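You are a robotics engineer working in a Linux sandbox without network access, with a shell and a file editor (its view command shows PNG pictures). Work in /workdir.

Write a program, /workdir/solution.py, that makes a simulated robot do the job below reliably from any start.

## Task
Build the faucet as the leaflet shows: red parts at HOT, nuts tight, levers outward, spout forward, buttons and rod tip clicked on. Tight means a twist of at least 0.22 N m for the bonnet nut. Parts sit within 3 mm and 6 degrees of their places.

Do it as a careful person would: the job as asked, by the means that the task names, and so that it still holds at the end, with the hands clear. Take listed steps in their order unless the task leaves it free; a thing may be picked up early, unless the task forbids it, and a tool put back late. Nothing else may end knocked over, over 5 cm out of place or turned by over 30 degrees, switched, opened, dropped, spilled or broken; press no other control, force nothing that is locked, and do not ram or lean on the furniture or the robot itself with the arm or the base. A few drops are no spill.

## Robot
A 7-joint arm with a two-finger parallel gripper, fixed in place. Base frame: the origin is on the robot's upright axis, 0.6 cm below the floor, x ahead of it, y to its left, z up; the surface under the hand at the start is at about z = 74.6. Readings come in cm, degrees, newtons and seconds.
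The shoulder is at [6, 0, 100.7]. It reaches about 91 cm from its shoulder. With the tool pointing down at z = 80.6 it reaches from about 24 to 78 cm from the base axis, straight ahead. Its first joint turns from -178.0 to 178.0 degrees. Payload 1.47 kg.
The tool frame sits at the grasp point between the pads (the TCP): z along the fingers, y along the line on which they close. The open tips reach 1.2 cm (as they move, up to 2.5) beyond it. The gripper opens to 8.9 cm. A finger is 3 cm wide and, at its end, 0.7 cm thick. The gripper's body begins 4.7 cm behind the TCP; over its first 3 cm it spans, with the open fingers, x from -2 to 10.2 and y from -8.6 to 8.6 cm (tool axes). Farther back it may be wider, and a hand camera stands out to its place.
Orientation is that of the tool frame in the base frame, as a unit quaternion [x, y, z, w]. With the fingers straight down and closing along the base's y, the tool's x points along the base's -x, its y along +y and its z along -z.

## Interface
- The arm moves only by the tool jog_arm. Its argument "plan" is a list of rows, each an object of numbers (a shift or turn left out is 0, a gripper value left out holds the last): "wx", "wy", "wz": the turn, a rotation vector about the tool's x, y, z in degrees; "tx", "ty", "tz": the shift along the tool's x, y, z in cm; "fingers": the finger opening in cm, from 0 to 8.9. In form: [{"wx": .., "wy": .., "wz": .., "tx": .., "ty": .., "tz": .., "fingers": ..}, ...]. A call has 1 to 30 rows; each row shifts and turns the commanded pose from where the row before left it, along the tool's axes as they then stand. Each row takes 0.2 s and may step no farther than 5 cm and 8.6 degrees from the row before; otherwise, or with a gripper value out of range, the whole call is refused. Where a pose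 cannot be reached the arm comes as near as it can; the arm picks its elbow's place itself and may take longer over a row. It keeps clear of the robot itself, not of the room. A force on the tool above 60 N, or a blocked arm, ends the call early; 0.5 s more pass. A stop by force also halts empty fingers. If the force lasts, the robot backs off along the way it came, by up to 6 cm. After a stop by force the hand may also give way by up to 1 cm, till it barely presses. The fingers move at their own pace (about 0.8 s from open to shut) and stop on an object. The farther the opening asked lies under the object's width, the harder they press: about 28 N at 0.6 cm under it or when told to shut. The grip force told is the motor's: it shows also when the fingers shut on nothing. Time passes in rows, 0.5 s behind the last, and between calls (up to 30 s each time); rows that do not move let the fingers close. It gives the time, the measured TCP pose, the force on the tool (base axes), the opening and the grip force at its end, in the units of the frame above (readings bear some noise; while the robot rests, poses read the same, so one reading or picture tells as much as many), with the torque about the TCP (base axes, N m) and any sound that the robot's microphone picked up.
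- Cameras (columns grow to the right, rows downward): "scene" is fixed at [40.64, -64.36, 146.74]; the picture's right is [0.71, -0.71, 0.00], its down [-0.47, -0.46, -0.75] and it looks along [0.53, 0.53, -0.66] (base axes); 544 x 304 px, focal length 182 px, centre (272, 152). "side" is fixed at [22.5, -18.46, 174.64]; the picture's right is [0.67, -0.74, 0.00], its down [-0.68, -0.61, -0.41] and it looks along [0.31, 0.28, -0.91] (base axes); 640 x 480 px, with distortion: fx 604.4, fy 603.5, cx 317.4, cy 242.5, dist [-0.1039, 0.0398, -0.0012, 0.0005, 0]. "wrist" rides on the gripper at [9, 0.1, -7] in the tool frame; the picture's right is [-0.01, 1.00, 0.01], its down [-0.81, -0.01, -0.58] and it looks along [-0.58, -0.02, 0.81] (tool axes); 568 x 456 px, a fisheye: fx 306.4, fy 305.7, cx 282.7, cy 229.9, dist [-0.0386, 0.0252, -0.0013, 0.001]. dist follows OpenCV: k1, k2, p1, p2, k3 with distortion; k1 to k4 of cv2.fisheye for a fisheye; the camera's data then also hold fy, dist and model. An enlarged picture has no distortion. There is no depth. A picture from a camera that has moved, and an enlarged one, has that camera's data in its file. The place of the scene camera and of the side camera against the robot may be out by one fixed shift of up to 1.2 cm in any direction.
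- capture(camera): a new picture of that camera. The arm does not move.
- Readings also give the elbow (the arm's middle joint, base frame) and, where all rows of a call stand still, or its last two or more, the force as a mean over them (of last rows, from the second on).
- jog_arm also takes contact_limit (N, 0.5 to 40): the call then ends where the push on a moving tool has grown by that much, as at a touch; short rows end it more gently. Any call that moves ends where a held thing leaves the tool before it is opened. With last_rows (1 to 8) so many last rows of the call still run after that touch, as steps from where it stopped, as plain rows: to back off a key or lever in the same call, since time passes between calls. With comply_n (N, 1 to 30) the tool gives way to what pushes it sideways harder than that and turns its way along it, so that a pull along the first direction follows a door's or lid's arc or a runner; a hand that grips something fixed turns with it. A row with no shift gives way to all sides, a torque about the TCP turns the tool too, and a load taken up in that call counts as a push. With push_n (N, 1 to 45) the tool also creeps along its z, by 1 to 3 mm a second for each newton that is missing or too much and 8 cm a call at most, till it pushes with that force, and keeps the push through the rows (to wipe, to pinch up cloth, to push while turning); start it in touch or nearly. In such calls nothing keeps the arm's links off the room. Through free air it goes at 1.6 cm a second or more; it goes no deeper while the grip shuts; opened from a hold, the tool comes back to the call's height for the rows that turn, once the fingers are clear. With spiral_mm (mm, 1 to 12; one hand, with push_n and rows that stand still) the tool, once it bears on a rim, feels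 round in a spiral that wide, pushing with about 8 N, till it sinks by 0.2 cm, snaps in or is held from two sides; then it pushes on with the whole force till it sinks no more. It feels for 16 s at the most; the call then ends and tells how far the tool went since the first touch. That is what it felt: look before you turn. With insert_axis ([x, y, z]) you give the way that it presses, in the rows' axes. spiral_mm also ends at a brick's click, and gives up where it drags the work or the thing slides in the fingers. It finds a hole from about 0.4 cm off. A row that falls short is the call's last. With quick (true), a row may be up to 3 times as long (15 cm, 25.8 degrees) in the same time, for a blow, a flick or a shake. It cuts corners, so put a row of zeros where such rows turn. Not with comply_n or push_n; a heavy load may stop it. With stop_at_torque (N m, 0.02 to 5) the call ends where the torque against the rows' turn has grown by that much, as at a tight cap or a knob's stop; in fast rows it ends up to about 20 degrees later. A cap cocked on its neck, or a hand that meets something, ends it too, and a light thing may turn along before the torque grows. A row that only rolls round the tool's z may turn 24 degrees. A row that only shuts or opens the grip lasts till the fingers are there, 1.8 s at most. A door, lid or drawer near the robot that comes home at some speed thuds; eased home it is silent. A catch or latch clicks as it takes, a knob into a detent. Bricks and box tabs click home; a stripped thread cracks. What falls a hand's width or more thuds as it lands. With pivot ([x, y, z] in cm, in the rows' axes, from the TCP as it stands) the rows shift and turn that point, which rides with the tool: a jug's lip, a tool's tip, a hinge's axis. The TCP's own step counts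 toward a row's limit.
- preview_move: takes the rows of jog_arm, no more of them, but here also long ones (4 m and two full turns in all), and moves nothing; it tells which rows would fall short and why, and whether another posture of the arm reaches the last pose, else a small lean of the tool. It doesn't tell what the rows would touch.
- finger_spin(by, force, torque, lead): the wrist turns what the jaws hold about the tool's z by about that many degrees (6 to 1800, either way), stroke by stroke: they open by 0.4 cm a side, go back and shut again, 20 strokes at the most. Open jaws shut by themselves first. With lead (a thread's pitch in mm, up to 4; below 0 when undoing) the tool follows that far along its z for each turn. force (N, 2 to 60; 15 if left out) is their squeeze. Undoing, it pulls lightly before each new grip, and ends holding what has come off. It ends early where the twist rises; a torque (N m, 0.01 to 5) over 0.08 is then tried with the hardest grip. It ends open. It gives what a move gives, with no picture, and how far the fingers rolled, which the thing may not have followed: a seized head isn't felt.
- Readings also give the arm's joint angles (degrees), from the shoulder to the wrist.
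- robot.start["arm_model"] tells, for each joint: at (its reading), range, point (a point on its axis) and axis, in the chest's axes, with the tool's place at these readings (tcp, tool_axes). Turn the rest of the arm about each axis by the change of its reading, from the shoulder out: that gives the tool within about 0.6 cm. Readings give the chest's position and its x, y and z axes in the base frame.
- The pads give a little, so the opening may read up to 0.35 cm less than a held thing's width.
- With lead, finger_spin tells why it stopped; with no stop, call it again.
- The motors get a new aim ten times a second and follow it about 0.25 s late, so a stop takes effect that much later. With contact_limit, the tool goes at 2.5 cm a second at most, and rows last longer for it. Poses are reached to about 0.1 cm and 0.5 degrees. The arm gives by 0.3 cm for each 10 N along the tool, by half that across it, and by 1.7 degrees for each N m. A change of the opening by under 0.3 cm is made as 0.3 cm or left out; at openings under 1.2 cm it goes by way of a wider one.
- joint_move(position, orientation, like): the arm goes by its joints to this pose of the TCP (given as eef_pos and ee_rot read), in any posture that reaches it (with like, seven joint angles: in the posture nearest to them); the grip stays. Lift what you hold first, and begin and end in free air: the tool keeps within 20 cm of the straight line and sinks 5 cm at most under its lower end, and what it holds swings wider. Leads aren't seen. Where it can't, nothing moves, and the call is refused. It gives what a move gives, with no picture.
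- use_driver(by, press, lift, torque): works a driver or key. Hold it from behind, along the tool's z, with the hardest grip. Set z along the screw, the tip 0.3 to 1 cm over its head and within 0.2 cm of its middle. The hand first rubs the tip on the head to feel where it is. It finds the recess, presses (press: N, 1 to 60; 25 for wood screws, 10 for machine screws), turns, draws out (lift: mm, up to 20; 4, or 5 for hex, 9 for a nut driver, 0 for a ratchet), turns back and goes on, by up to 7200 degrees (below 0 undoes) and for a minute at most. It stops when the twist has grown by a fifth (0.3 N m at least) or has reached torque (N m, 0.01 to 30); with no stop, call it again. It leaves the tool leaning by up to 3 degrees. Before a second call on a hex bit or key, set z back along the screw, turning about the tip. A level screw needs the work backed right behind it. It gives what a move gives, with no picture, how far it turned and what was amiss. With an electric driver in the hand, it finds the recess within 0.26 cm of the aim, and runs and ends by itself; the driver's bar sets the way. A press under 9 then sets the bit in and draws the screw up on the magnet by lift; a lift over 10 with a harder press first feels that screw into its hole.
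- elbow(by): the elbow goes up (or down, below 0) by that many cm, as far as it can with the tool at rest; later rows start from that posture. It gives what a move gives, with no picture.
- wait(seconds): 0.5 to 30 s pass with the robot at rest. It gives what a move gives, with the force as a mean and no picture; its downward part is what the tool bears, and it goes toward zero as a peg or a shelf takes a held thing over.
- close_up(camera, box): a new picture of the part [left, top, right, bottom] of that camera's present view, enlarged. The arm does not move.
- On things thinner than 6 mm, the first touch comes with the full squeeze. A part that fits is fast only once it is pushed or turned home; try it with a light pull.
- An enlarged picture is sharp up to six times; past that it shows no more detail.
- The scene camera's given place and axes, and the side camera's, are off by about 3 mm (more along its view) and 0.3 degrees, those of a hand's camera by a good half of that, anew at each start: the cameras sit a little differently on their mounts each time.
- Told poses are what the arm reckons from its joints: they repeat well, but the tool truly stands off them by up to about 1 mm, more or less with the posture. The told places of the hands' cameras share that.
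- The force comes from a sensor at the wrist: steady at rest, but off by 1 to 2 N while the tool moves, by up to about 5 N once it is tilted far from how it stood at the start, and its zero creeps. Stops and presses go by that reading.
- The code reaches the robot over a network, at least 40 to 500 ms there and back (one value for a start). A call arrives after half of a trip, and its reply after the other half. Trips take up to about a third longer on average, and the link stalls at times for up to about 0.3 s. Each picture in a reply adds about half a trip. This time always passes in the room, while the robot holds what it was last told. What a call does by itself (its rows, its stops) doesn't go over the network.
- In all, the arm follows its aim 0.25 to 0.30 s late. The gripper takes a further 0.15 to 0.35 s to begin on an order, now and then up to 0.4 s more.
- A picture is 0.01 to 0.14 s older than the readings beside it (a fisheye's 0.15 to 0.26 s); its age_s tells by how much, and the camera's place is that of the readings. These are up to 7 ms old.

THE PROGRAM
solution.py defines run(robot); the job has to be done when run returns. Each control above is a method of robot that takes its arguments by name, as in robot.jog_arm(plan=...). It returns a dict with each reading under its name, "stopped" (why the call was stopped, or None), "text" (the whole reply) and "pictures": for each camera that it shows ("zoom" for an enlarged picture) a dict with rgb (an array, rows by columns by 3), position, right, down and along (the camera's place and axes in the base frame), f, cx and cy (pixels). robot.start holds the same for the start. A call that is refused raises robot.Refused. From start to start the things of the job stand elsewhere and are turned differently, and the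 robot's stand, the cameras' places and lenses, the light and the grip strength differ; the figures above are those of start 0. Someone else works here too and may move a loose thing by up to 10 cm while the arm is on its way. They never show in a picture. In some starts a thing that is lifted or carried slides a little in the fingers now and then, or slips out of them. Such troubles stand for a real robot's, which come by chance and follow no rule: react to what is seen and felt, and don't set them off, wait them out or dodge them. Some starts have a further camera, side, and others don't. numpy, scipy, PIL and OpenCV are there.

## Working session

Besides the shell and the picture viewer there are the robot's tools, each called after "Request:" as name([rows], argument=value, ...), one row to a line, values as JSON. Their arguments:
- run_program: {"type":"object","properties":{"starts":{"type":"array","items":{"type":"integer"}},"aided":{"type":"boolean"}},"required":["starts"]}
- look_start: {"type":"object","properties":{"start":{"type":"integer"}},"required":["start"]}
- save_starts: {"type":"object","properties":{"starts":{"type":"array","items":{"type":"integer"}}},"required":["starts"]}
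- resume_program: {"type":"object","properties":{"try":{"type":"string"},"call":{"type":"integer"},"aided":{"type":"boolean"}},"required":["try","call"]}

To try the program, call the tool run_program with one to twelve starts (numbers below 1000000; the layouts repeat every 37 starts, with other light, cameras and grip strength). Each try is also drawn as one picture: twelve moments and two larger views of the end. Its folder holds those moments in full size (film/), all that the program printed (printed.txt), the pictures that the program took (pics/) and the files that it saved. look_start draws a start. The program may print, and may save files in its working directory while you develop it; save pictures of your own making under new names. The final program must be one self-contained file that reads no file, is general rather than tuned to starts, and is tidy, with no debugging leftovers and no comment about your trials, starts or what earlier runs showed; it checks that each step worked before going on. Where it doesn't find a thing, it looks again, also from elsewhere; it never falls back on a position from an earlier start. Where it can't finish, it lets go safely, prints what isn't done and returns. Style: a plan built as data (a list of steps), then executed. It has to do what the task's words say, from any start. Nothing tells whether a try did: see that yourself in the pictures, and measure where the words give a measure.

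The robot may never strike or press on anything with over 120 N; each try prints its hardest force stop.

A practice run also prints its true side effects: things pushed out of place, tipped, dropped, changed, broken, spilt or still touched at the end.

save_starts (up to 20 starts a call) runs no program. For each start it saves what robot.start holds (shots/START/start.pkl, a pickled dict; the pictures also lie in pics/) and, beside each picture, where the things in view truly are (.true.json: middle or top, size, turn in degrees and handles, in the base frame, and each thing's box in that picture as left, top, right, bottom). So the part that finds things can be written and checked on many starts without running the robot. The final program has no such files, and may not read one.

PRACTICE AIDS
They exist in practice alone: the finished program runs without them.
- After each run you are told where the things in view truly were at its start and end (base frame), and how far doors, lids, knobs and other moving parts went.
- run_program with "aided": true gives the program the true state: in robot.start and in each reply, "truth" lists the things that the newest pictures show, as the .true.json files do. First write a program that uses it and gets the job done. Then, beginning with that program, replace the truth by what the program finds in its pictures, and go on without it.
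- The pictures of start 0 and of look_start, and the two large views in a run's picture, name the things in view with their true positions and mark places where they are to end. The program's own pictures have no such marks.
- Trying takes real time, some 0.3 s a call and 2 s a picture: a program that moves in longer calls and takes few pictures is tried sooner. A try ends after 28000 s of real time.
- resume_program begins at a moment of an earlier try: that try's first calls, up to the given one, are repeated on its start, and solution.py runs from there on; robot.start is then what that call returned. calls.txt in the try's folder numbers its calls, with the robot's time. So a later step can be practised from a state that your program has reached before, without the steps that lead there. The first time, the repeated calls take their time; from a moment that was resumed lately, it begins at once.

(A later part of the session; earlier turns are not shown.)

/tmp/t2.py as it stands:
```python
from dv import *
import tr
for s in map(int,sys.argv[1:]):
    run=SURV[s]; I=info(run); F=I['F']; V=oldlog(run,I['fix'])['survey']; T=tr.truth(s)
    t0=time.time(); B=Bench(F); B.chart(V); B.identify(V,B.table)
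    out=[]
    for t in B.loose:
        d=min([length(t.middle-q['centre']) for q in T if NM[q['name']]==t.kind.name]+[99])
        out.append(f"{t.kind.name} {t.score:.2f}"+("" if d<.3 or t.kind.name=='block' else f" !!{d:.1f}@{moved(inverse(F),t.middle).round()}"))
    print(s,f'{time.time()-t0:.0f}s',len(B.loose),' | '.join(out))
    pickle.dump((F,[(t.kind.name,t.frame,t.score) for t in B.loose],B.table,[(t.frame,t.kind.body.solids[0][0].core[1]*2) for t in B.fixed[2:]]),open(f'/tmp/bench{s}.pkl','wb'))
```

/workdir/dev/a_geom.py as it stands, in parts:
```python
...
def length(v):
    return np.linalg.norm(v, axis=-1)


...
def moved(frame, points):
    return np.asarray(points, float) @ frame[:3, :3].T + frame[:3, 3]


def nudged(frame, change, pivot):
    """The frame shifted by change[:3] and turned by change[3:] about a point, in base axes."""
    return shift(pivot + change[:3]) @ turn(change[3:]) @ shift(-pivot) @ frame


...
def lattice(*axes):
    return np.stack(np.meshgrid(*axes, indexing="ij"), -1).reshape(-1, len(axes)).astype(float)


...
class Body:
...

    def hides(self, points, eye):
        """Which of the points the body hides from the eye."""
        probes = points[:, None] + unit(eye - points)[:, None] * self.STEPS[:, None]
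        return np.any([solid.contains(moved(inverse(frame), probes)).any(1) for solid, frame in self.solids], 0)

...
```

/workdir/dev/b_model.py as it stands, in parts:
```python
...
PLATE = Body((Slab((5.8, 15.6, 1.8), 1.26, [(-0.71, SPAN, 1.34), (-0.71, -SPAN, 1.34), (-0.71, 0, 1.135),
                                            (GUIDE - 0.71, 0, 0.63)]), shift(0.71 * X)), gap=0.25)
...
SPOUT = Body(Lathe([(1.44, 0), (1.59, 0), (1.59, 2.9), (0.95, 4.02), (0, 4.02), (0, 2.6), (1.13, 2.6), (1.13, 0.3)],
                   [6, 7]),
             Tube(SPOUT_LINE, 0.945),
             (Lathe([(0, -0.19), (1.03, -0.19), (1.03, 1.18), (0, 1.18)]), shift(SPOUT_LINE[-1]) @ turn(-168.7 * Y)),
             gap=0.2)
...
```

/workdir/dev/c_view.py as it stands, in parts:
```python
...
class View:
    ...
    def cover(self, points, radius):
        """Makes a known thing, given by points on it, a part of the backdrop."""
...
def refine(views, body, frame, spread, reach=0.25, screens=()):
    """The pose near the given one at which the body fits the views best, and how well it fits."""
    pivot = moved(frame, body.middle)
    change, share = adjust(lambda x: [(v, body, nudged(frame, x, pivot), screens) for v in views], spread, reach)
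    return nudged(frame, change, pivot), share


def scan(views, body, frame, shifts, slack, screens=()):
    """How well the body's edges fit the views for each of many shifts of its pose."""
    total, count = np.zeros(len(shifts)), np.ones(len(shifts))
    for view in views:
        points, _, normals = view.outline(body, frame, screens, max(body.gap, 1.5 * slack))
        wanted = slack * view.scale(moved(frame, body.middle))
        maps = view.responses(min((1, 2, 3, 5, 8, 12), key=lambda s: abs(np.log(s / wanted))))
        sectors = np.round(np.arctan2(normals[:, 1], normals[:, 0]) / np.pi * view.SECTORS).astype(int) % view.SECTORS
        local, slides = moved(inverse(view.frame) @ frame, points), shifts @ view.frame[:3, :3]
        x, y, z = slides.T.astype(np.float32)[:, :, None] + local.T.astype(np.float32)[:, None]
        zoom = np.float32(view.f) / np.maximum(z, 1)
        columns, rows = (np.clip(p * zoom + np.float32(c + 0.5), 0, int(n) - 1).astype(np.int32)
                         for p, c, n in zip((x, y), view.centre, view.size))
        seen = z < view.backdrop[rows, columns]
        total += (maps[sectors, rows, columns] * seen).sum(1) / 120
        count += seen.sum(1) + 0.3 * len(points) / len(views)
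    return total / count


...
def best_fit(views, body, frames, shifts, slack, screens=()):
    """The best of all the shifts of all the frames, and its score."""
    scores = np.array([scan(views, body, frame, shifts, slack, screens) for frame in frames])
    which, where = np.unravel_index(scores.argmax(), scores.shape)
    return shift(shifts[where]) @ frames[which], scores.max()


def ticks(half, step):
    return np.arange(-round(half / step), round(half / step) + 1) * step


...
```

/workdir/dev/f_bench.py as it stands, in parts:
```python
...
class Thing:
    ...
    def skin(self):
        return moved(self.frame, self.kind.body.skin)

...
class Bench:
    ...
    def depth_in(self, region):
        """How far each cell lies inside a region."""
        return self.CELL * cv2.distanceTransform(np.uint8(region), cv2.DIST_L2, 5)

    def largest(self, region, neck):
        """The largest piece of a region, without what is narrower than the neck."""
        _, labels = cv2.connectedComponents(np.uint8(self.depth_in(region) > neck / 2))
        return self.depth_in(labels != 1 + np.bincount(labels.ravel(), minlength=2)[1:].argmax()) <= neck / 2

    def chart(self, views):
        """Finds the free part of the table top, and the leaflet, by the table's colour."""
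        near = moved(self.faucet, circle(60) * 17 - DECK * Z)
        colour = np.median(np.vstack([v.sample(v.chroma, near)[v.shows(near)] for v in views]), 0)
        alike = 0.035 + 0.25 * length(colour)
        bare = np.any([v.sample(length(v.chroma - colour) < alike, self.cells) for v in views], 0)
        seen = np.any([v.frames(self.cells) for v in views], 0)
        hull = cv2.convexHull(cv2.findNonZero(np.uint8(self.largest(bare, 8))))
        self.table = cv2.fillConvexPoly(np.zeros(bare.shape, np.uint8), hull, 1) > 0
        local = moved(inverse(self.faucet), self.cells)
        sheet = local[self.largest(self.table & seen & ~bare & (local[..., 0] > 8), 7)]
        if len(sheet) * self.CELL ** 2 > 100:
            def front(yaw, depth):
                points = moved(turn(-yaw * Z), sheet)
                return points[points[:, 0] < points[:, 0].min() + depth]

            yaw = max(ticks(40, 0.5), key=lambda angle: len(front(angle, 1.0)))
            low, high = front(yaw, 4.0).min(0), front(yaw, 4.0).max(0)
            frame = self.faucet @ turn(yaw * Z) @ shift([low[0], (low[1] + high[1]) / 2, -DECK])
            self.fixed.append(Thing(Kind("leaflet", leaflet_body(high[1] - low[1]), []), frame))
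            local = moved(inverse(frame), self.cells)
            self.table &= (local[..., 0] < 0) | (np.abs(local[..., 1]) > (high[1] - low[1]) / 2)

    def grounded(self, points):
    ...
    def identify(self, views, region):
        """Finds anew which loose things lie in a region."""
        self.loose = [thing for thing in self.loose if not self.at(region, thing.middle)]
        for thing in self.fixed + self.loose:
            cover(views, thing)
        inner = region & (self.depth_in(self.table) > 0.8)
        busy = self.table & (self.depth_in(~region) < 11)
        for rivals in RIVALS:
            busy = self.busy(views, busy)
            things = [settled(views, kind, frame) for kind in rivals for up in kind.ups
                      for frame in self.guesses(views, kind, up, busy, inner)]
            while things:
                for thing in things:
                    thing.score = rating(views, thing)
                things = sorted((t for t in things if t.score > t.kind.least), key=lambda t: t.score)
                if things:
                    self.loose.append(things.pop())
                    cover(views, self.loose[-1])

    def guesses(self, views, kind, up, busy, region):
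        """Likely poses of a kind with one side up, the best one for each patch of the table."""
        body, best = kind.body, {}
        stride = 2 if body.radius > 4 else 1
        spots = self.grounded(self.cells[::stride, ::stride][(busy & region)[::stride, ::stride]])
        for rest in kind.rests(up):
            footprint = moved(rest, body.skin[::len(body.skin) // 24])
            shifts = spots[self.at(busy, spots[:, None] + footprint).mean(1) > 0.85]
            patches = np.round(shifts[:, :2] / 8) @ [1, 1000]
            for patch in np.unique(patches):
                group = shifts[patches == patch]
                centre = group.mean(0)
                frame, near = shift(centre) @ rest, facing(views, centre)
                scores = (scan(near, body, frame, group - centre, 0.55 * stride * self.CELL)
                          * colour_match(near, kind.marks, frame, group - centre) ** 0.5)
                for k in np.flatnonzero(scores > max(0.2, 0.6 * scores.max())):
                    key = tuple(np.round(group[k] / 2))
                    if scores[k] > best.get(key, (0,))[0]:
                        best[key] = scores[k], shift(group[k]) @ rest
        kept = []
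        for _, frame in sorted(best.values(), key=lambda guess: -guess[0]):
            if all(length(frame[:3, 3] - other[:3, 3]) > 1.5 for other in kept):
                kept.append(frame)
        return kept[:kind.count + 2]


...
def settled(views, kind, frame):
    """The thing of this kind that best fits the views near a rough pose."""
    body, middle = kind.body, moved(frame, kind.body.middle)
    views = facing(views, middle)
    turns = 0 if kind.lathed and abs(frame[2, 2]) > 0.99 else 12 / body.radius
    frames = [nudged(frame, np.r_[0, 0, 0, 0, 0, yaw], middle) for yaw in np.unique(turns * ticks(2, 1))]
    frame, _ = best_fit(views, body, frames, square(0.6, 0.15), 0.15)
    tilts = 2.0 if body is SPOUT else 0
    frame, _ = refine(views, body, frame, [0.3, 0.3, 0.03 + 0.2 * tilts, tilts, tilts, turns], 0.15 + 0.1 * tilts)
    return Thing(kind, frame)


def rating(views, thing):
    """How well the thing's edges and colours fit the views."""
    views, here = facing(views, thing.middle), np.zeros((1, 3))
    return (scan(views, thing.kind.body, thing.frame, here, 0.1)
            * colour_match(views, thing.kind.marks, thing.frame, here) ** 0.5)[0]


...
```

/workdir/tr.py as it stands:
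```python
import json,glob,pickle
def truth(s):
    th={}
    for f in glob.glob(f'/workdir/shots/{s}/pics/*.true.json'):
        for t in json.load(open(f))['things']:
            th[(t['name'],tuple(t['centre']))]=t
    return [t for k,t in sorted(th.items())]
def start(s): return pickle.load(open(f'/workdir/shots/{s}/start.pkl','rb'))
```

View /tmp/m.png

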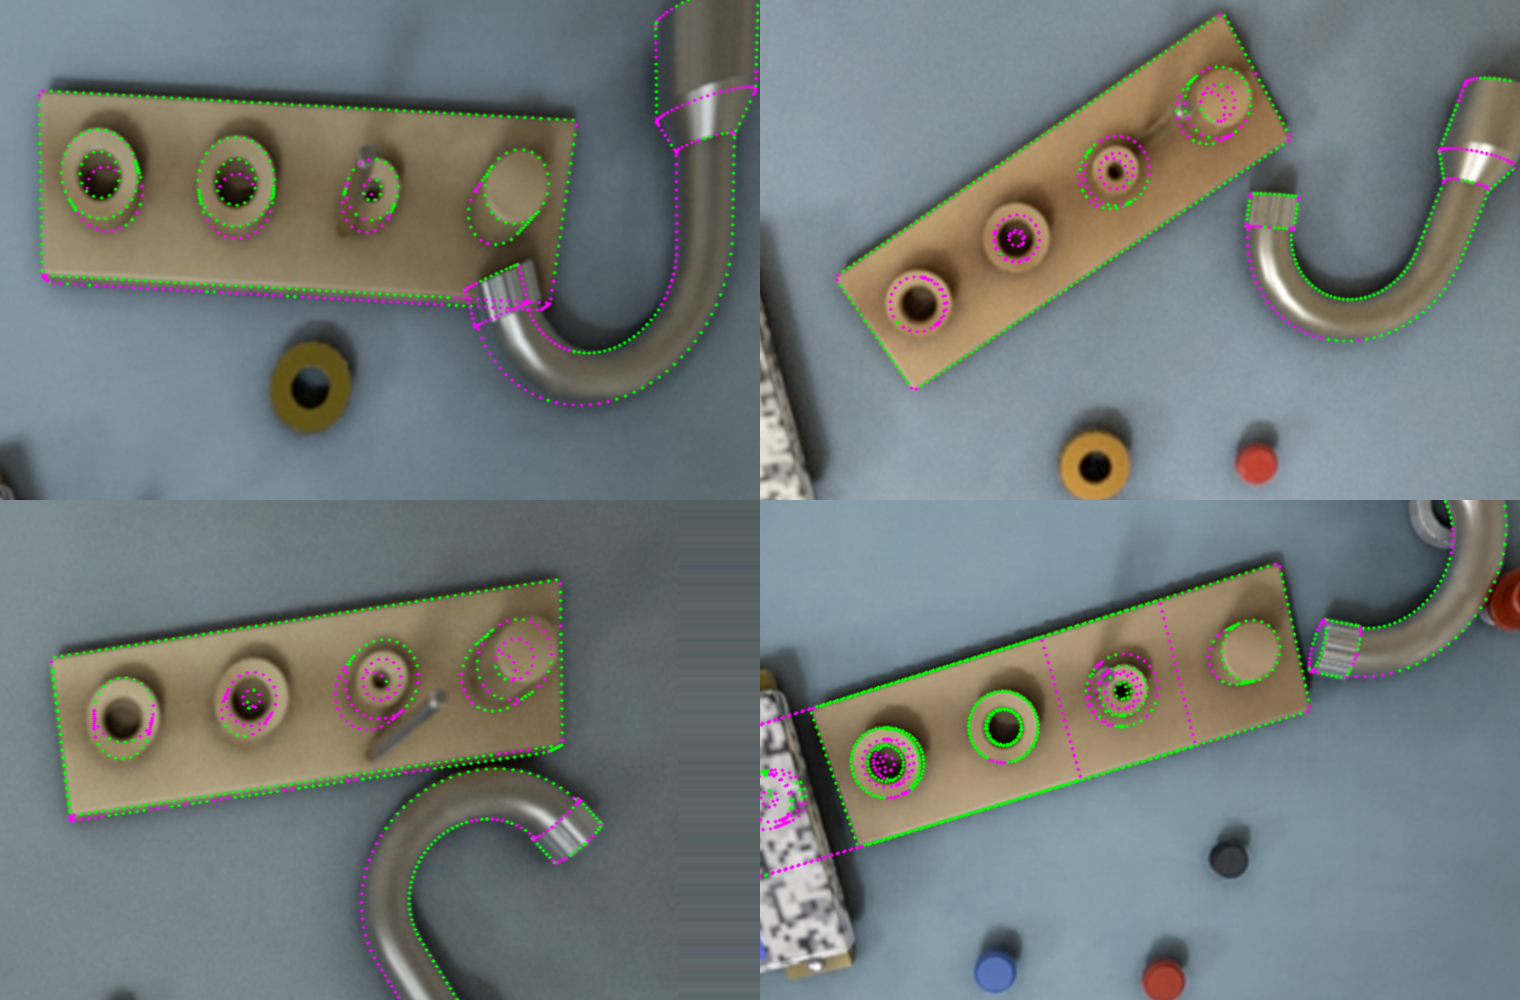

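```bash
cd /workdir && python3 - <<'E'
p='/workdir/dev/f_bench.py'; s=open(p).read()
s=s.replace("self.largest(bare, 8)","self.largest(bare, 2)")
s=s.replace('''            self.table &= (local[..., 0] < 0) | (np.abs(local[..., 1]) > (high[1] - low[1]) / 2)
''','''            beside = np.abs(local[..., 1]) - (high[1] - low[1]) / 2
            self.table &= (local[..., 0] < 0) | (beside > 0.4 * local[..., 0])
''')
s=s.replace('''            if all(length(frame[:3, 3] - other[:3, 3]) > 1.5 for other in kept):''','''            if all(body.apart(frame, other) > 1.5 for other in kept):''')
s=s.replace('''        busy = self.table & (self.depth_in(~region) < 11)
''','''        busy, found = self.table & (self.depth_in(~region) < 11), []
''')
s=s.replace('''                things = sorted((t for t in things if t.score > t.kind.least), key=lambda t: t.score)
                if things:
                    self.loose.append(things.pop())
                    cover(views, self.loose[-1])
''','''                things.sort(key=lambda thing: thing.score)
                best = things.pop()
                if best.score > best.kind.least and found.count(best.kind) < best.kind.count:
                    found.append(best.kind)
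                    self.loose.append(best)
                    cover(views, best)
                things = [thing for thing in things if thing.score > thing.kind.least]
''')
a=s.index("    turns = 0 if kind.lathed"); b=s.index("def rating(")
s=s[:a]+'''    swivel = 0 if kind.lathed and abs(frame[2, 2]) > 0.99 else 15 / body.radius
    tilt = 4.0 if body in (SPOUT, PLATE) else 0
    shifts = lattice(ticks(0.45, 0.15), ticks(0.45, 0.15), ticks(0.1 * tilt, 0.4))
    for step in [swivel * Z] + ([tilt * X, tilt * Y, swivel * Z] if tilt else []):
        frames = [nudged(frame, np.r_[0, 0, 0, k * step], middle) for k in ticks(2 * step.any(), 1)]
        frame, _ = best_fit(views, body, frames, shifts, 0.15)
    frame, _ = refine(views, body, frame, [0.3, 0.3, 0.03 + 0.1 * tilt, tilt, tilt, swivel], 0.15 + 0.03 * tilt)
    return Thing(kind, frame)


'''+s[b:]
open(p,'w').write(s)
p='/workdir/dev/c_view.py'; s=open(p).read()
s=s.replace("0.3 * len(points) / len(views)","0.4 * len(points) / len(views)")
open(p,'w').write(s)
p='/workdir/dev/a_geom.py'; s=open(p).read()
s=s.replace('''    def hides(self, points, eye):''','''    def apart(self, frame, other):
        """How far the body's points lie apart, at most, between two poses."""
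        return length(moved(frame, self.skin[::7]) - moved(other, self.skin[::7])).max()

    def hides(self, points, eye):''')
open(p,'w').write(s)
E
export OMP_NUM_THREADS=1; (./py /tmp/t2.py 0 2 3 4 5 > /tmp/o1 2>&1 &  ./py /tmp/t2.py 7 8 9 10 11 > /tmp/o2 2>&1; wait); cat /tmp/o1 /tmp/o2
```

```text
0 39s 16 block 0.46 | plate 0.64 | handle 0.51 | handle 0.50 | spout 0.37 | nut 0.66 | nut 0.62 | ring 0.54 | blue button 0.50 | red button 0.49 | red cartridge 0.43 | blue cartridge 0.25 | seat 0.57 | rod 0.55 | seat 0.53 | rod tip 0.42
2 32s 16 block 0.54 | plate 0.60 | handle 0.55 | handle 0.48 | spout 0.41 !!0.3@[  3. -38.  -2.] | nut 0.59 | nut 0.57 | ring 0.56 | red button 0.53 | blue button 0.46 | red cartridge 0.43 | blue cartridge 0.38 | seat 0.54 | seat 0.51 | rod tip 0.45 | rod 0.35
3 34s 16 block 0.51 | plate 0.58 | handle 0.46 | handle 0.46 | spout 0.30 | nut 0.59 | nut 0.58 | ring 0.56 | red button 0.42 | red cartridge 0.41 | blue button 0.41 | blue cartridge 0.34 | seat 0.55 | seat 0.52 | rod tip 0.38 | rod 0.33
4 31s 16 block 0.49 | plate 0.65 | handle 0.50 | handle 0.47 | spout 0.41 | ring 0.62 | nut 0.58 | nut 0.56 | blue button 0.55 | red button 0.52 | red cartridge 0.49 | blue cartridge 0.40 | seat 0.59 | seat 0.57 | rod 0.47 | rod tip 0.39
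5 27s 16 block 0.56 | plate 0.56 | handle 0.49 | handle 0.49 | spout 0.34 | nut 0.60 | ring 0.57 | nut 0.55 | blue button 0.51 | red button 0.44 | red cartridge 0.34 | blue cartridge 0.26 | seat 0.55 | seat 0.54 | rod 0.44 | rod tip 0.33
7 30s 16 block 0.58 | plate 0.60 | handle 0.52 | handle 0.45 | spout 0.43 | nut 0.65 | ring 0.62 | nut 0.57 | red button 0.55 | blue button 0.40 | blue cartridge 0.35 | red cartridge 0.28 | seat 0.61 | seat 0.57 | rod 0.47 | rod tip 0.35
8 28s 16 block 0.56 | plate 0.62 | handle 0.54 | handle 0.52 | spout 0.41 | nut 0.67 | red button 0.56 | blue button 0.54 | nut 0.52 | red cartridge 0.44 | blue cartridge 0.41 | ring 0.34 | seat 0.58 | seat 0.56 | rod 0.54 | rod tip 0.42
9 30s 16 block 0.52 | plate 0.61 | handle 0.53 | handle 0.45 | spout 0.36 | red button 0.59 | ring 0.55 | nut 0.53 | nut 0.42 | blue button 0.39 | blue cartridge 0.30 | red cartridge 0.29 | seat 0.54 | seat 0.50 | rod 0.45 | rod tip 0.44
10 26s 16 block 0.56 | plate 0.66 | handle 0.51 | handle 0.46 | spout 0.40 !!0.3@[  3. -55.  -2.] | nut 0.64 | nut 0.63 | ring 0.61 | red button 0.56 | red cartridge 0.48 | blue cartridge 0.47 | blue button 0.43 | seat 0.62 | seat 0.61 | rod 0.47 | rod tip 0.41
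11 27s 16 block 0.56 | plate 0.57 | handle 0.49 | handle 0.48 | spout 0.40 | nut 0.61 | red button 0.59 | ring 0.56 | nut 0.56 | blue button 0.49 | blue cartridge 0.39 | red cartridge 0.38 | seat 0.55 | seat 0.49 | rod 0.49 | rod tip 0.36
```

```bash
cd /workdir
ls runs; grep -h -i -E "spin|spiral|twist|felt|tight" runs/0*/printed.txt | cut -c1-420 | head -14; for r in 012 013 014 015 016; do f=$(ls -d runs/${r}_*); echo "== $f"; grep -n -A22 "def press" $f/solution.py | head -40; done 2>/dev/null | tail -60
```

```text
003_start2
004_start0
006_start0
007_start0
008_start0
009_start0
010_start0
011_start0
012_start0
013_start0
014_start0
015_start0
016_start2
016_start3
017_start2
018_start2
019_start0
019_start10
019_start11
019_start3
019_start4
019_start5
019_start6
019_start7
019_start8
019_start9
spin [0.09 5.08 3.66] F [-0.4  -0.04 -0.21] T [0.01, -0.07, 0.0] w 4.89 0.0 None {'fingers rolled': 720.0, 'strokes': 6} 273.3
spin [0.03 5.17 3.54] F [-0.25 -0.12 -0.66] T [0.04, -0.06, 0.0] w 4.89 0.1  {'stops so far': '1, the hardest at 86 N', 'fingers rolled': 1030.0, 'strokes': 7} 290.7
twist [1.92 0.58 3.18] [-0.05, 0.22, -0.01]
twist [3.74 1.67 2.85] [-0.06, 0.24, 0.01]
twist [4.   1.61 2.45] [0.1, -0.04, 0.02]
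twist [5.46 3.3  0.54] [0.08, -0.04, 0.01]
twist [ 6.81  1.96 -0.12] [0.09, -0.03, 0.03]
twist [5.29 1.34 0.76] [0.02, -0.04, 0.01]
twist [11.34  0.84 -0.4 ] [-0.08, -0.07, -0.03]
twist [10.54  0.85  1.45] [-0.1, 0.09, -0.03]
twist [10.1   1.18  1.14] [-0.06, 0.03, -0.02]
== runs/012_start0
== runs/013_start0
== runs/014_start0
== runs/015_start0
== runs/016_start2
runs/016_start3
```

```bash
cd /workdir && cat dev/x1.py | head -60; tail -42 runs/015_start0/solution.py; tail -32 runs/015_start0/printed.txt | cut -c1-200; grep -h -B1 -A3 "^spin" runs/0*/printed.txt | cut -c1-900 | tail -12
```

```text
import pickle,time
np.set_printoptions(precision=2,suppress=True,linewidth=170)
LOG=[]
def setup(robot):
    if 'arm_model' not in robot.start or 'wrist' not in robot.start.get('pictures',{}):
        pass
        robot.start['pictures']=robot.capture(camera='wrist')['pictures']
    a=Arm(robot); a.mount_error=shift([0.123,-0.16,-0.066])@turn([0.105,-0.445,0.339]); return a
F=shift([47.515,11.48,77.65])@turn(2.9*Z)
STD={'stopped','text','time_s','eef_pos','ee_rot','force','torque','grip_width','grasp_force','joint angles','elbow',"joints allow a turn about the tool's z of",'chest position','chest axes','pictures','truth','mean force'}
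def rep(a,tag,G=None):
    s=a.state; p=(inverse(F)@a.tool@G)[:3,3] if G is not None else a.tool[:3,3]
    print(tag,p,'F',a.force,'T',s['torque'],'w',a.opening,s['grasp_force'],(s['stopped'] or '')[:60],{k:v for k,v in s.items() if k not in STD and 'stopped' not in k},s['time_s'])
def shot(a,tag,P,m):
    v=a.look(P,m); LOG.append((tag,dict(rgb=v.rgb.astype('uint8'),position=v.told[:3,3],right=v.told[:3,0],down=v.told[:3,1],along=v.told[:3,2],f=v.f,cx=v.centre[0]+.5,cy=v.centre[1]+.5),v.tool[:3,3],v.tool[:3,:3],v.opening,None)); return v
def hop(a,goal,z=97,opening=None):
    s=a.tool.copy(); s[2,3]=max(z,s[2,3]); g=goal.copy(); g[2,3]=max(z,g[2,3])
    q0,q1=a.linkage.solve(s),a.linkage.solve(g); n=int(np.abs(q1-q0).max()/5)+1
    mid=[a.linkage.forward(q0+(q1-q0)*k/n)[0] for k in range(1,n+1)]
    for k,m in enumerate(mid): m[2,3]=s[2,3]+(g[2,3]-s[2,3])*(k+1)/n
    r=a.follow(line_of_poses(a.tool,s)+mid,opening)
    if abs(a.state['joint angles'][2])>10:
        q=a.state['joint angles']; a.call('joint_move',position=g[:3,3].tolist(),orientation=Rotation.from_matrix(g[:3,:3]).as_quat().tolist(),like=q1.tolist()); print('posture',q[2],a.state['joint angles'][2])
    r=r or a.slide(goal,settle=2)
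    if r: print('STOP',r)
def pick(a,body,T,low,w,yaw=None,lean=0,tag=''):
    yaw=a.linkage.bearing(T[:3,3]) if yaw is None else yaw
    g=pointing_down(T[:3,3]+low*Z,yaw,lean)@shift(-fingertip(w)*Z)
    hop(a,shift(6*Z)@g,opening=w+1.5)
    a.slide(g,1.5,settle=1); a.grip(0); a.slide(shift(4*Z)@g,1.5,settle=2)
    return inhand(a,body,inverse(g)@T,tag)
def inhand(a,body,G,tag=''):
    v=shot(a,tag+' held',moved(a.tool@G,body.skin),1.)
    T=v.tool@G; sh=lattice(np.arange(-.3,.31,.03),[0],np.arange(-.3,.31,.03))@v.tool[:3,:3].T
    T2,sc=refine([v],body,T,[.1,.1,.03,1,1,1 if body in (PLATE,HANDLE,SPOUT) else 0],.15)
    G2=inverse(v.tool)@T2; print('inhand',tag,G2[:3,3]-G[:3,3],turn_of(G2@inverse(G)),round(sc,2)); return G2
def above(a,G,p,yaw,lean=0):
    t=pointing_down([0,0,0],yaw+2.9,lean); t[:3,3]=moved(F,p)-(t@G)[:3,3]; return t
def down(a,G,z,limit=4,step=.3):
    d=z-(inverse(F)@a.tool@G)[2,3]; a.slide(shift(d*Z)@a.tool,step,contact_limit=limit); rep(a,'down',G)
def push(a,G,n,spiral=None,rows=5):
    k=dict(spiral_mm=spiral) if spiral else {}
    a.call('jog_arm',plan=[{}]*rows,push_n=n,insert_axis=(a.tool[:3,:3].T@-Z).tolist(),**k); rep(a,'push%g'%n,G)

def tru(a,name,T,body):
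    t=[t for t in a.call('capture',camera='wrist')['truth'] if t['name']==name]
    if not t: return T
    c=moved(T,body.middle); t=min(t,key=lambda t:length(t['centre']-c)); d=(t['centre']-c)*[1,1,0]
    if length(d)<.25: return T
    print('MOVED',name,d,'tool',a.tool[:3,3]-c)
    R=turn((t['yaw']+(90 if body is PLATE else 0))*Z); R[:3,3]=np.r_[(t['centre']-moved(R,body.middle))[:2],T[2,3]]; return R
def pick2(a,name,body,T,low,w,yaw=None,lean=0):
    for k in range(3):
        y=a.linkage.bearing(T[:3,3]) if yaw is None else yaw+heading(T[:3,0])
        g=pointing_down(T[:3,3]+low*Z,y,lean)@shift(-fingertip(w)*Z)
        hop(a,shift(8*Z)@g,opening=w+1.5)
        T2=tru(a,name,T,body)
        if T2 is T:
            a.slide(g,1.5,settle=1); T2=tru(a,name,T,body)
            if T2 is T: break
        try: a.call('joint_move',position=m[:3,3].tolist(),orientation=Rotation.from_matrix(m[:3,:3]).as_quat().tolist(),like=q.tolist())
        except Setback as e: print('REF',str(e)[:150]); a.slide(m)
    print('hop',n,int(np.abs(q1-q0).max()),round(a.state['time_s']-t0,1),int(np.abs(q1-a.state['joint angles']).max()),end='; ')
    r=a.slide(goal,settle=2)
    if r: print('STOP',r)
def inhand(a,body,G,tag=''):
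    v=shot(a,tag+' held',moved(a.tool@G,body.skin),1.)
    T=v.tool@G; big=body in (PLATE,HANDLE,SPOUT)
    T2,sc=refine([v],body,T,[.1,.1,.1 if body is SPOUT else .03,1,1,1 if big else 0],.4 if big else .15)
    G2=inverse(v.tool)@T2; print('inh',tag,G2[:3,3]-G[:3,3],turn_of(G2@inverse(G)).round(1),round(sc,2)); return G2
def sink(a,G,xy,zmin,fmax,step=.35):
    out=[]
    for k in range(30):
        servo(a,G,xy,-step,2); z=(inverse(F)@a.tool@G)[2,3]; out.append('%.2f:%.0f%s'%(z,a.force[2],a.state.get('heard','')))
        if a.force[2]>fmax or z<zmin: break
    print(' '.join(out)); rep(a,'sunk',G)
    for k in range(10):
        if a.force[2]<3: break
        servo(a,G,xy,min(1,a.force[2]*.05),2)
def run(robot):
  a=setup(robot); TZ=74.65
  try:
    for side,c,yaw in ((1,(57.3,25.5),98),(-1,(60.7,11.8),87)):
        T=shift([*c,TZ])@turn(yaw*Z)@shift(-2.5*X)
        P=F@shift([0,side*SPAN,1.8])@turn(side*90*Z)
        H=inverse(P)@pointing_down(moved(P,[0,0,3.]),2.9+90,-15)@shift([0.,0,1.-fingertip(4.3)])
        if side<0: H=inverse(P)@pointing_down(moved(P,[0,0,3.]),2.9-90,-15)@shift([0.,0,1.-fingertip(4.3)])
        hop(a,shift(7*Z)@T@H,z=102,opening=5.8); v=shot(a,'handle',moved(T,HANDLE.skin),1); T,sc=refine([v],HANDLE,T,[.3,.3,0,0,0,4],.5); print(sc)
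        a.slide(T@H,.5,contact_limit=6); a.grip(0); G=inverse(a.tool)@T; a.slide(shift(6*Z)@a.tool,1,settle=2); G=inhand(a,HANDLE,G)
        hop(a,shift(6.3*Z)@P@inverse(G),z=102); G=inhand(a,HANDLE,G); a.slide(shift(2.5*Z)@P@inverse(G),.5,contact_limit=5); rep(a,'down',G)
        sink(a,G,[0,side*SPAN],1,24); shot(a,'handle on',moved(P,HANDLE.skin),3)
        P=a.tool@G
        for ang in (5,10,0):
            a.slide(P@turn(ang*Z)@inverse(G),.3,settle=3); print('twist',a.force,a.state['torque'])
        a.grip(4.9); a.slide(shift(7*Z)@a.tool,.5,contact_limit=5); rep(a,'up')
    for side,c,n in ((1,(49.5,35.7),'hot'),(-1,(34.2,-5.5),'cold')):
        a.slide(shift((102-a.tool[2,3])*Z)@a.tool); hop(a,pointing_down([*c,102],0))
        G=pick2(a,n+' index button',BUTTON,shift([*c,TZ]),.85,1.9); G=over(a,BUTTON,G,[0,side*SPAN],10,8.5,yaw=90*side,z=102)
        sink(a,G,[0,side*SPAN],7,20); a.grip(2.6); a.slide(shift(2*Z)@a.tool); a.grip(0)
        G=shift(fingertip(0)*Z)@turn(180*X)@shift(-1.8*Z+.2*Z); a.slide(shift(-.8*Z)@a.tool); sink(a,G,[0,side*SPAN],6.5,48)
        a.slide(shift(3*Z)@a.tool); a.grip(5); shot(a,'button on',moved(F,[0,side*SPAN,7]),4)
  finally: pickle.dump(LOG,open('log.pkl','wb'))
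hop 2 31 2.4 2; inh  [ 0.02  0.01 -0.01] [-0.1 -0.   0. ] 0.6
down [0.07 5.14 4.28] F [ 0.3 -0.1  0.3] 4.29
3.94:-0 3.62:0 3.27:-0 2.85:0 2.53:-0 2.21:-0 2.00:3 2.00:10 2.00:17 2.00:24 1.91:29
sunk [0.09 5.15 1.91] F [-5.7 -3.9 28.6] 4.29
twist [5.46 3.3  0.54] [0.08, -0.04, 0.01]
twist [ 6.81  1.96 -0.12] [0.09, -0.03, 0.03]
twist [5.29 1.34 0.76] [0.02, -0.04, 0.01]
up [46.98 16.64 90.89] F [0.1 0.  0.6] 4.92
hop 2 26 2.5 1; 0.6468029758903928
inh  [ 0.03  0.16 -0.06] [-0.4 -0.4 -0.9] 0.55
hop 2 150 4.8 0; inh  [ 0.02 -0.01 -0.01] [0.2 0.1 0.2] 0.52
down [ 0.03 -5.11  4.19] F [0.  0.3 0.4] 4.29
3.90:0 3.57:0 3.23:0 2.93:1 2.59:0 2.31:1 1.95:1 1.93:8 1.93:14 1.93:21 1.90:27
sunk [ 0.09 -5.08  1.9 ] F [-4.1  1.4 27.5] 4.29
twist [11.34  0.84 -0.4 ] [-0.08, -0.07, -0.03]
twist [10.54  0.85  1.45] [-0.1, 0.09, -0.03]
twist [10.1   1.18  1.14] [-0.06, 0.03, -0.02]
up [47.27  5.96 90.56] F [0.  0.3 0.9] 4.92
hop 2 43 3.7 0; hop 1 39 1.7 4; inh hot index button [ 0.05 -0.    0.02] [-0. -0.  0.] 0.77
hop 2 71 3.2 1; inh  [-0.   -0.01  0.01] [ 0.1  0.1 -0. ] 0.7
over [0.02 5.09 8.48] F [-0.1  0.2  0.9] 1.89
8.16:1 7.85:1 7.68:5 7.67:10 7.66:16 7.64:21
sunk [0.1  5.14 7.64] F [-4.  -1.4 20.9] 1.89
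7.89:1 7.65:2 7.62:7 7.59:12 7.58:18 7.57:23 7.48:27snap 7.47:31 7.47:35 7.46:41 7.44:45 7.44:49
sunk [0.16 5.13 7.44] F [ 2.2 -1.9 49.2] 0.0
hop 2 59 3.0 0; hop 1 10 1.2 0; inh cold index button [-0.02  0.01 -0.01] [-0.3 -0.3 -0. ] 0.71
hop 2 95 3.7 0; inh  [ 0.    0.   -0.01] [-0.1  0.1 -0. ] 0.66
over [ 0.61 -5.02  9.98] F [-0.6  0.3 26.1] 1.89
10.03:28
sunk [ 0.41 -5.1  10.03] F [ 4.8  0.1 28.3] 1.89
10.18:1 9.84:1 9.51:1 9.33:4 9.30:8 9.19:12 9.16:17 9.15:22 9.17:26 9.12:32snap 9.12:37 9.11:41 9.10:45 9.11:51
sunk [ 0.15 -5.17  9.11] F [ 0.4 -4.3 51.1] 0.0
[[0.9298605751367337, -0.36765489859666867, 0.013754502690239962, -0.013396022856589695], [-0.36770219802080106, -0.9299430672026253, 0.0009926391316860163, 0.0084795263056332], [0.01242595578030526, -0.005980576865776833, -0.9999049096405604, 2.8196955314504493], [0.0, 0.0, 0.0, 1.0]]
spin [0.09 5.08 3.66] F [-0.4  -0.04 -0.21] T [0.01, -0.07, 0.0] w 4.89 0.0 None {'fingers rolled': 720.0, 'strokes': 6} 273.3
time_s: 273.3
eef_pos: [47.34, 16.53, 84.13]
ee_rot: [1.0, 0.02, 0.003, -0.007]
--
push8 [-0.05  5.12  3.97] F [-6.45 -1.33  7.68] T [-0.01, 0.03, -0.03] w 3.24 27.9  {'stops so far': '1, the hardest at 86 N'} 224.5
spin [0.03 5.17 3.54] F [-0.25 -0.12 -0.66] T [0.04, -0.06, 0.0] w 4.89 0.1  {'stops so far': '1, the hardest at 86 N', 'fingers rolled': 1030.0, 'strokes': 7} 290.7
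4, -0.06, 0.0]
grip_width: 4.89
grasp_force: 0.1
```

```bash
cd /workdir && grep -h -A16 "^spin \[0.03" runs/0*/printed.txt | cut -c1-400 | tail -14; grep -h -i -E "stop|touch" runs/00[4-9]*/printed.txt runs/01[0-5]*/printed.txt | grep -o -E "[A-Za-z ]*(contact|touch|blocked|force on)[^{]*" | sort | uniq -c | sort -rn | head; grep -h "push" runs/0*/printed.txt | cut -c1-260 | head -12
```

```text
grasp_force: 0.1
joint angles: [20.8, 6.5, 1.0, 131.8, 0.4, 42.2, 148.8]
elbow: [14.0, 3.1, 129.22]
chest position: [0.0, 0.0, 100.7]
chest axes: [[1.0, 0.0, 0.0], [0.0, 1.0, 0.0], [0.0, 0.0, 1.0]]
stops so far: 1, the hardest at 86 N
fingers rolled: 1030.0
strokes: 7
check nut [0.   5.12 3.41] [0.01 0.03 0.  ] 0.61
posture -14.3 -3.0
inhand bonnet nut [-0.12 -0.01  0.  ] [ 0.2  -0.39 -0.  ] 0.76
inhand  [-0.01 -0.    0.01] [-0.05  0.04 -0.  ] 0.7
over [-0.03 -5.15  5.51] F [-0.4  0.2 -0.2] T [-0.02, -0.08, 0.01] w 3.24 27.4  {'stops so far': '1, the hardest at 86 N'} 320.2
down [ 0.06 -5.13  4.02] F [-0.4  0.   0.1] T [0.03, -0.13, 0.0] w 3.24 27.7 stopped in row 7: the force on the tool changed by as much a {'stops so far': '1, the hardest at 86 N'} 322.4
      6  the force on the tool changed by as much as was asked; the commanded pose now lies on the row's line, as far along as the tool got 
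      5  the force on the tool changed by as much a 
      1 the tool went since the first touch': [0.24, -0.01, 0.0]} 77.9
      1 the tool went since the first touch': [0.07, -0.01, -0.06], 'stops so far': '1, the hardest at 86 N'} 422.6
      1 the tool went since the first touch': [-0.27, -0.2, -0.03], 'stops so far': '1, the hardest at 86 N'} 85.7
      1 the tool went since the first touch': [-0.22, -0.06, -0.01], 'stops so far': '1, the hardest at 86 N'} 464.5
      1 the tool went since the first touch': [-0.07, 0.03, -0.75], 'stopped in row 5': 'it sank and bears again, or is held from two sides; the commanded pose is now the measured one'} 175.7
      1 the tool went since the first touch': [-0.02, 0.05, -0.76], 'stopped in row 5': 'it sank and bears again, or is held from two sides; the commanded pose is now the measured one'} 147.7
      1 the tool went since the first touch': [-0.01, -0.01, -0.02]} 219.2
      1 the force on the tool changed by as much as was asked; the commanded pose now lies on the row's line, as far along as the tool got"} 60.6
push10 [ 0.37 -0.03  5.21] F [-0.58  0.32  6.81] T [-0.09, -0.11, 0.02] w 5.79 28.1 None {'the tool went since the first touch': [0.24, -0.01, 0.0]} 77.9
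push10 [0.05 5.17 2.67] F [-1.74 -0.44  5.83] T [-0.06, -0.13, -0.01] w 0.81 27.6 stopped in row 5: it sank and bears again, or is held from two sides; the commanded pose is now the measured one {'the tool went since the first touch': [-0.02, 0.05, -0.76], 'st
push25 [0.06 5.17 2.66] F [-11.05  -3.61  21.  ] T [-0.21, 0.16, 0.0] w 0.81 27.9 None {} 149.4
push10 [-0.01 -5.04  2.59] F [-1.75 -0.24  5.86] T [-0.01, -0.09, 0.0] w 1.47 28.2 stopped in row 5: it sank and bears again, or is held from two sides; the commanded pose is now the measured one {'the tool went since the first touch': [-0.07, 0.03, -0.75], 's
push25 [ 0.05 -5.07  2.59] F [-10.95  -1.58  21.28] T [-0.05, 0.19, -0.02] w 1.47 27.8 None {} 177.4
push8 [-0.07  5.1   3.98] F [-2.68  0.19  7.2 ] T [-0.24, -0.02, -0.03] w 3.24 27.9 None {'the tool went since the first touch': [-0.01, -0.01, -0.02]} 219.2
push10 [-0.2  -0.17  5.05] F [-1.82 -0.1   7.67] T [0.06, 0.08, -0.06] w 2.07 0.4  {'the tool went since the first touch': [-0.27, -0.2, -0.03], 'stops so far': '1, the hardest at 86 N'} 85.7
push10 [-0.19 -0.18  5.05] F [-2.16  3.98  9.36] T [0.03, 0.11, -0.03] w 2.07 0.6  {'stops so far': '1, the hardest at 86 N'} 87.4
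push10 [0.07 5.11 2.81] F [-1.78  0.41  6.65] T [-0.01, -0.06, 0.0] w 1.47 28.1  {'stops so far': '1, the hardest at 86 N'} 166.6
push10 [ 0.05 -5.08  2.61] F [-2.12  0.54  6.52] T [-0.02, 0.0, 0.0] w 1.47 27.8  {'stops so far': '1, the hardest at 86 N'} 197.3
push8 [-0.05  5.12  3.97] F [-6.45 -1.33  7.68] T [-0.01, 0.03, -0.03] w 3.24 27.9  {'stops so far': '1, the hardest at 86 N'} 224.5
push8 [ 0.06 -5.13  4.01] F [-3.97 -0.58  7.23] T [0.01, -0.05, 0.0] w 3.24 28.0  {'stops so far': '1, the hardest at 86 N'} 324.1
```

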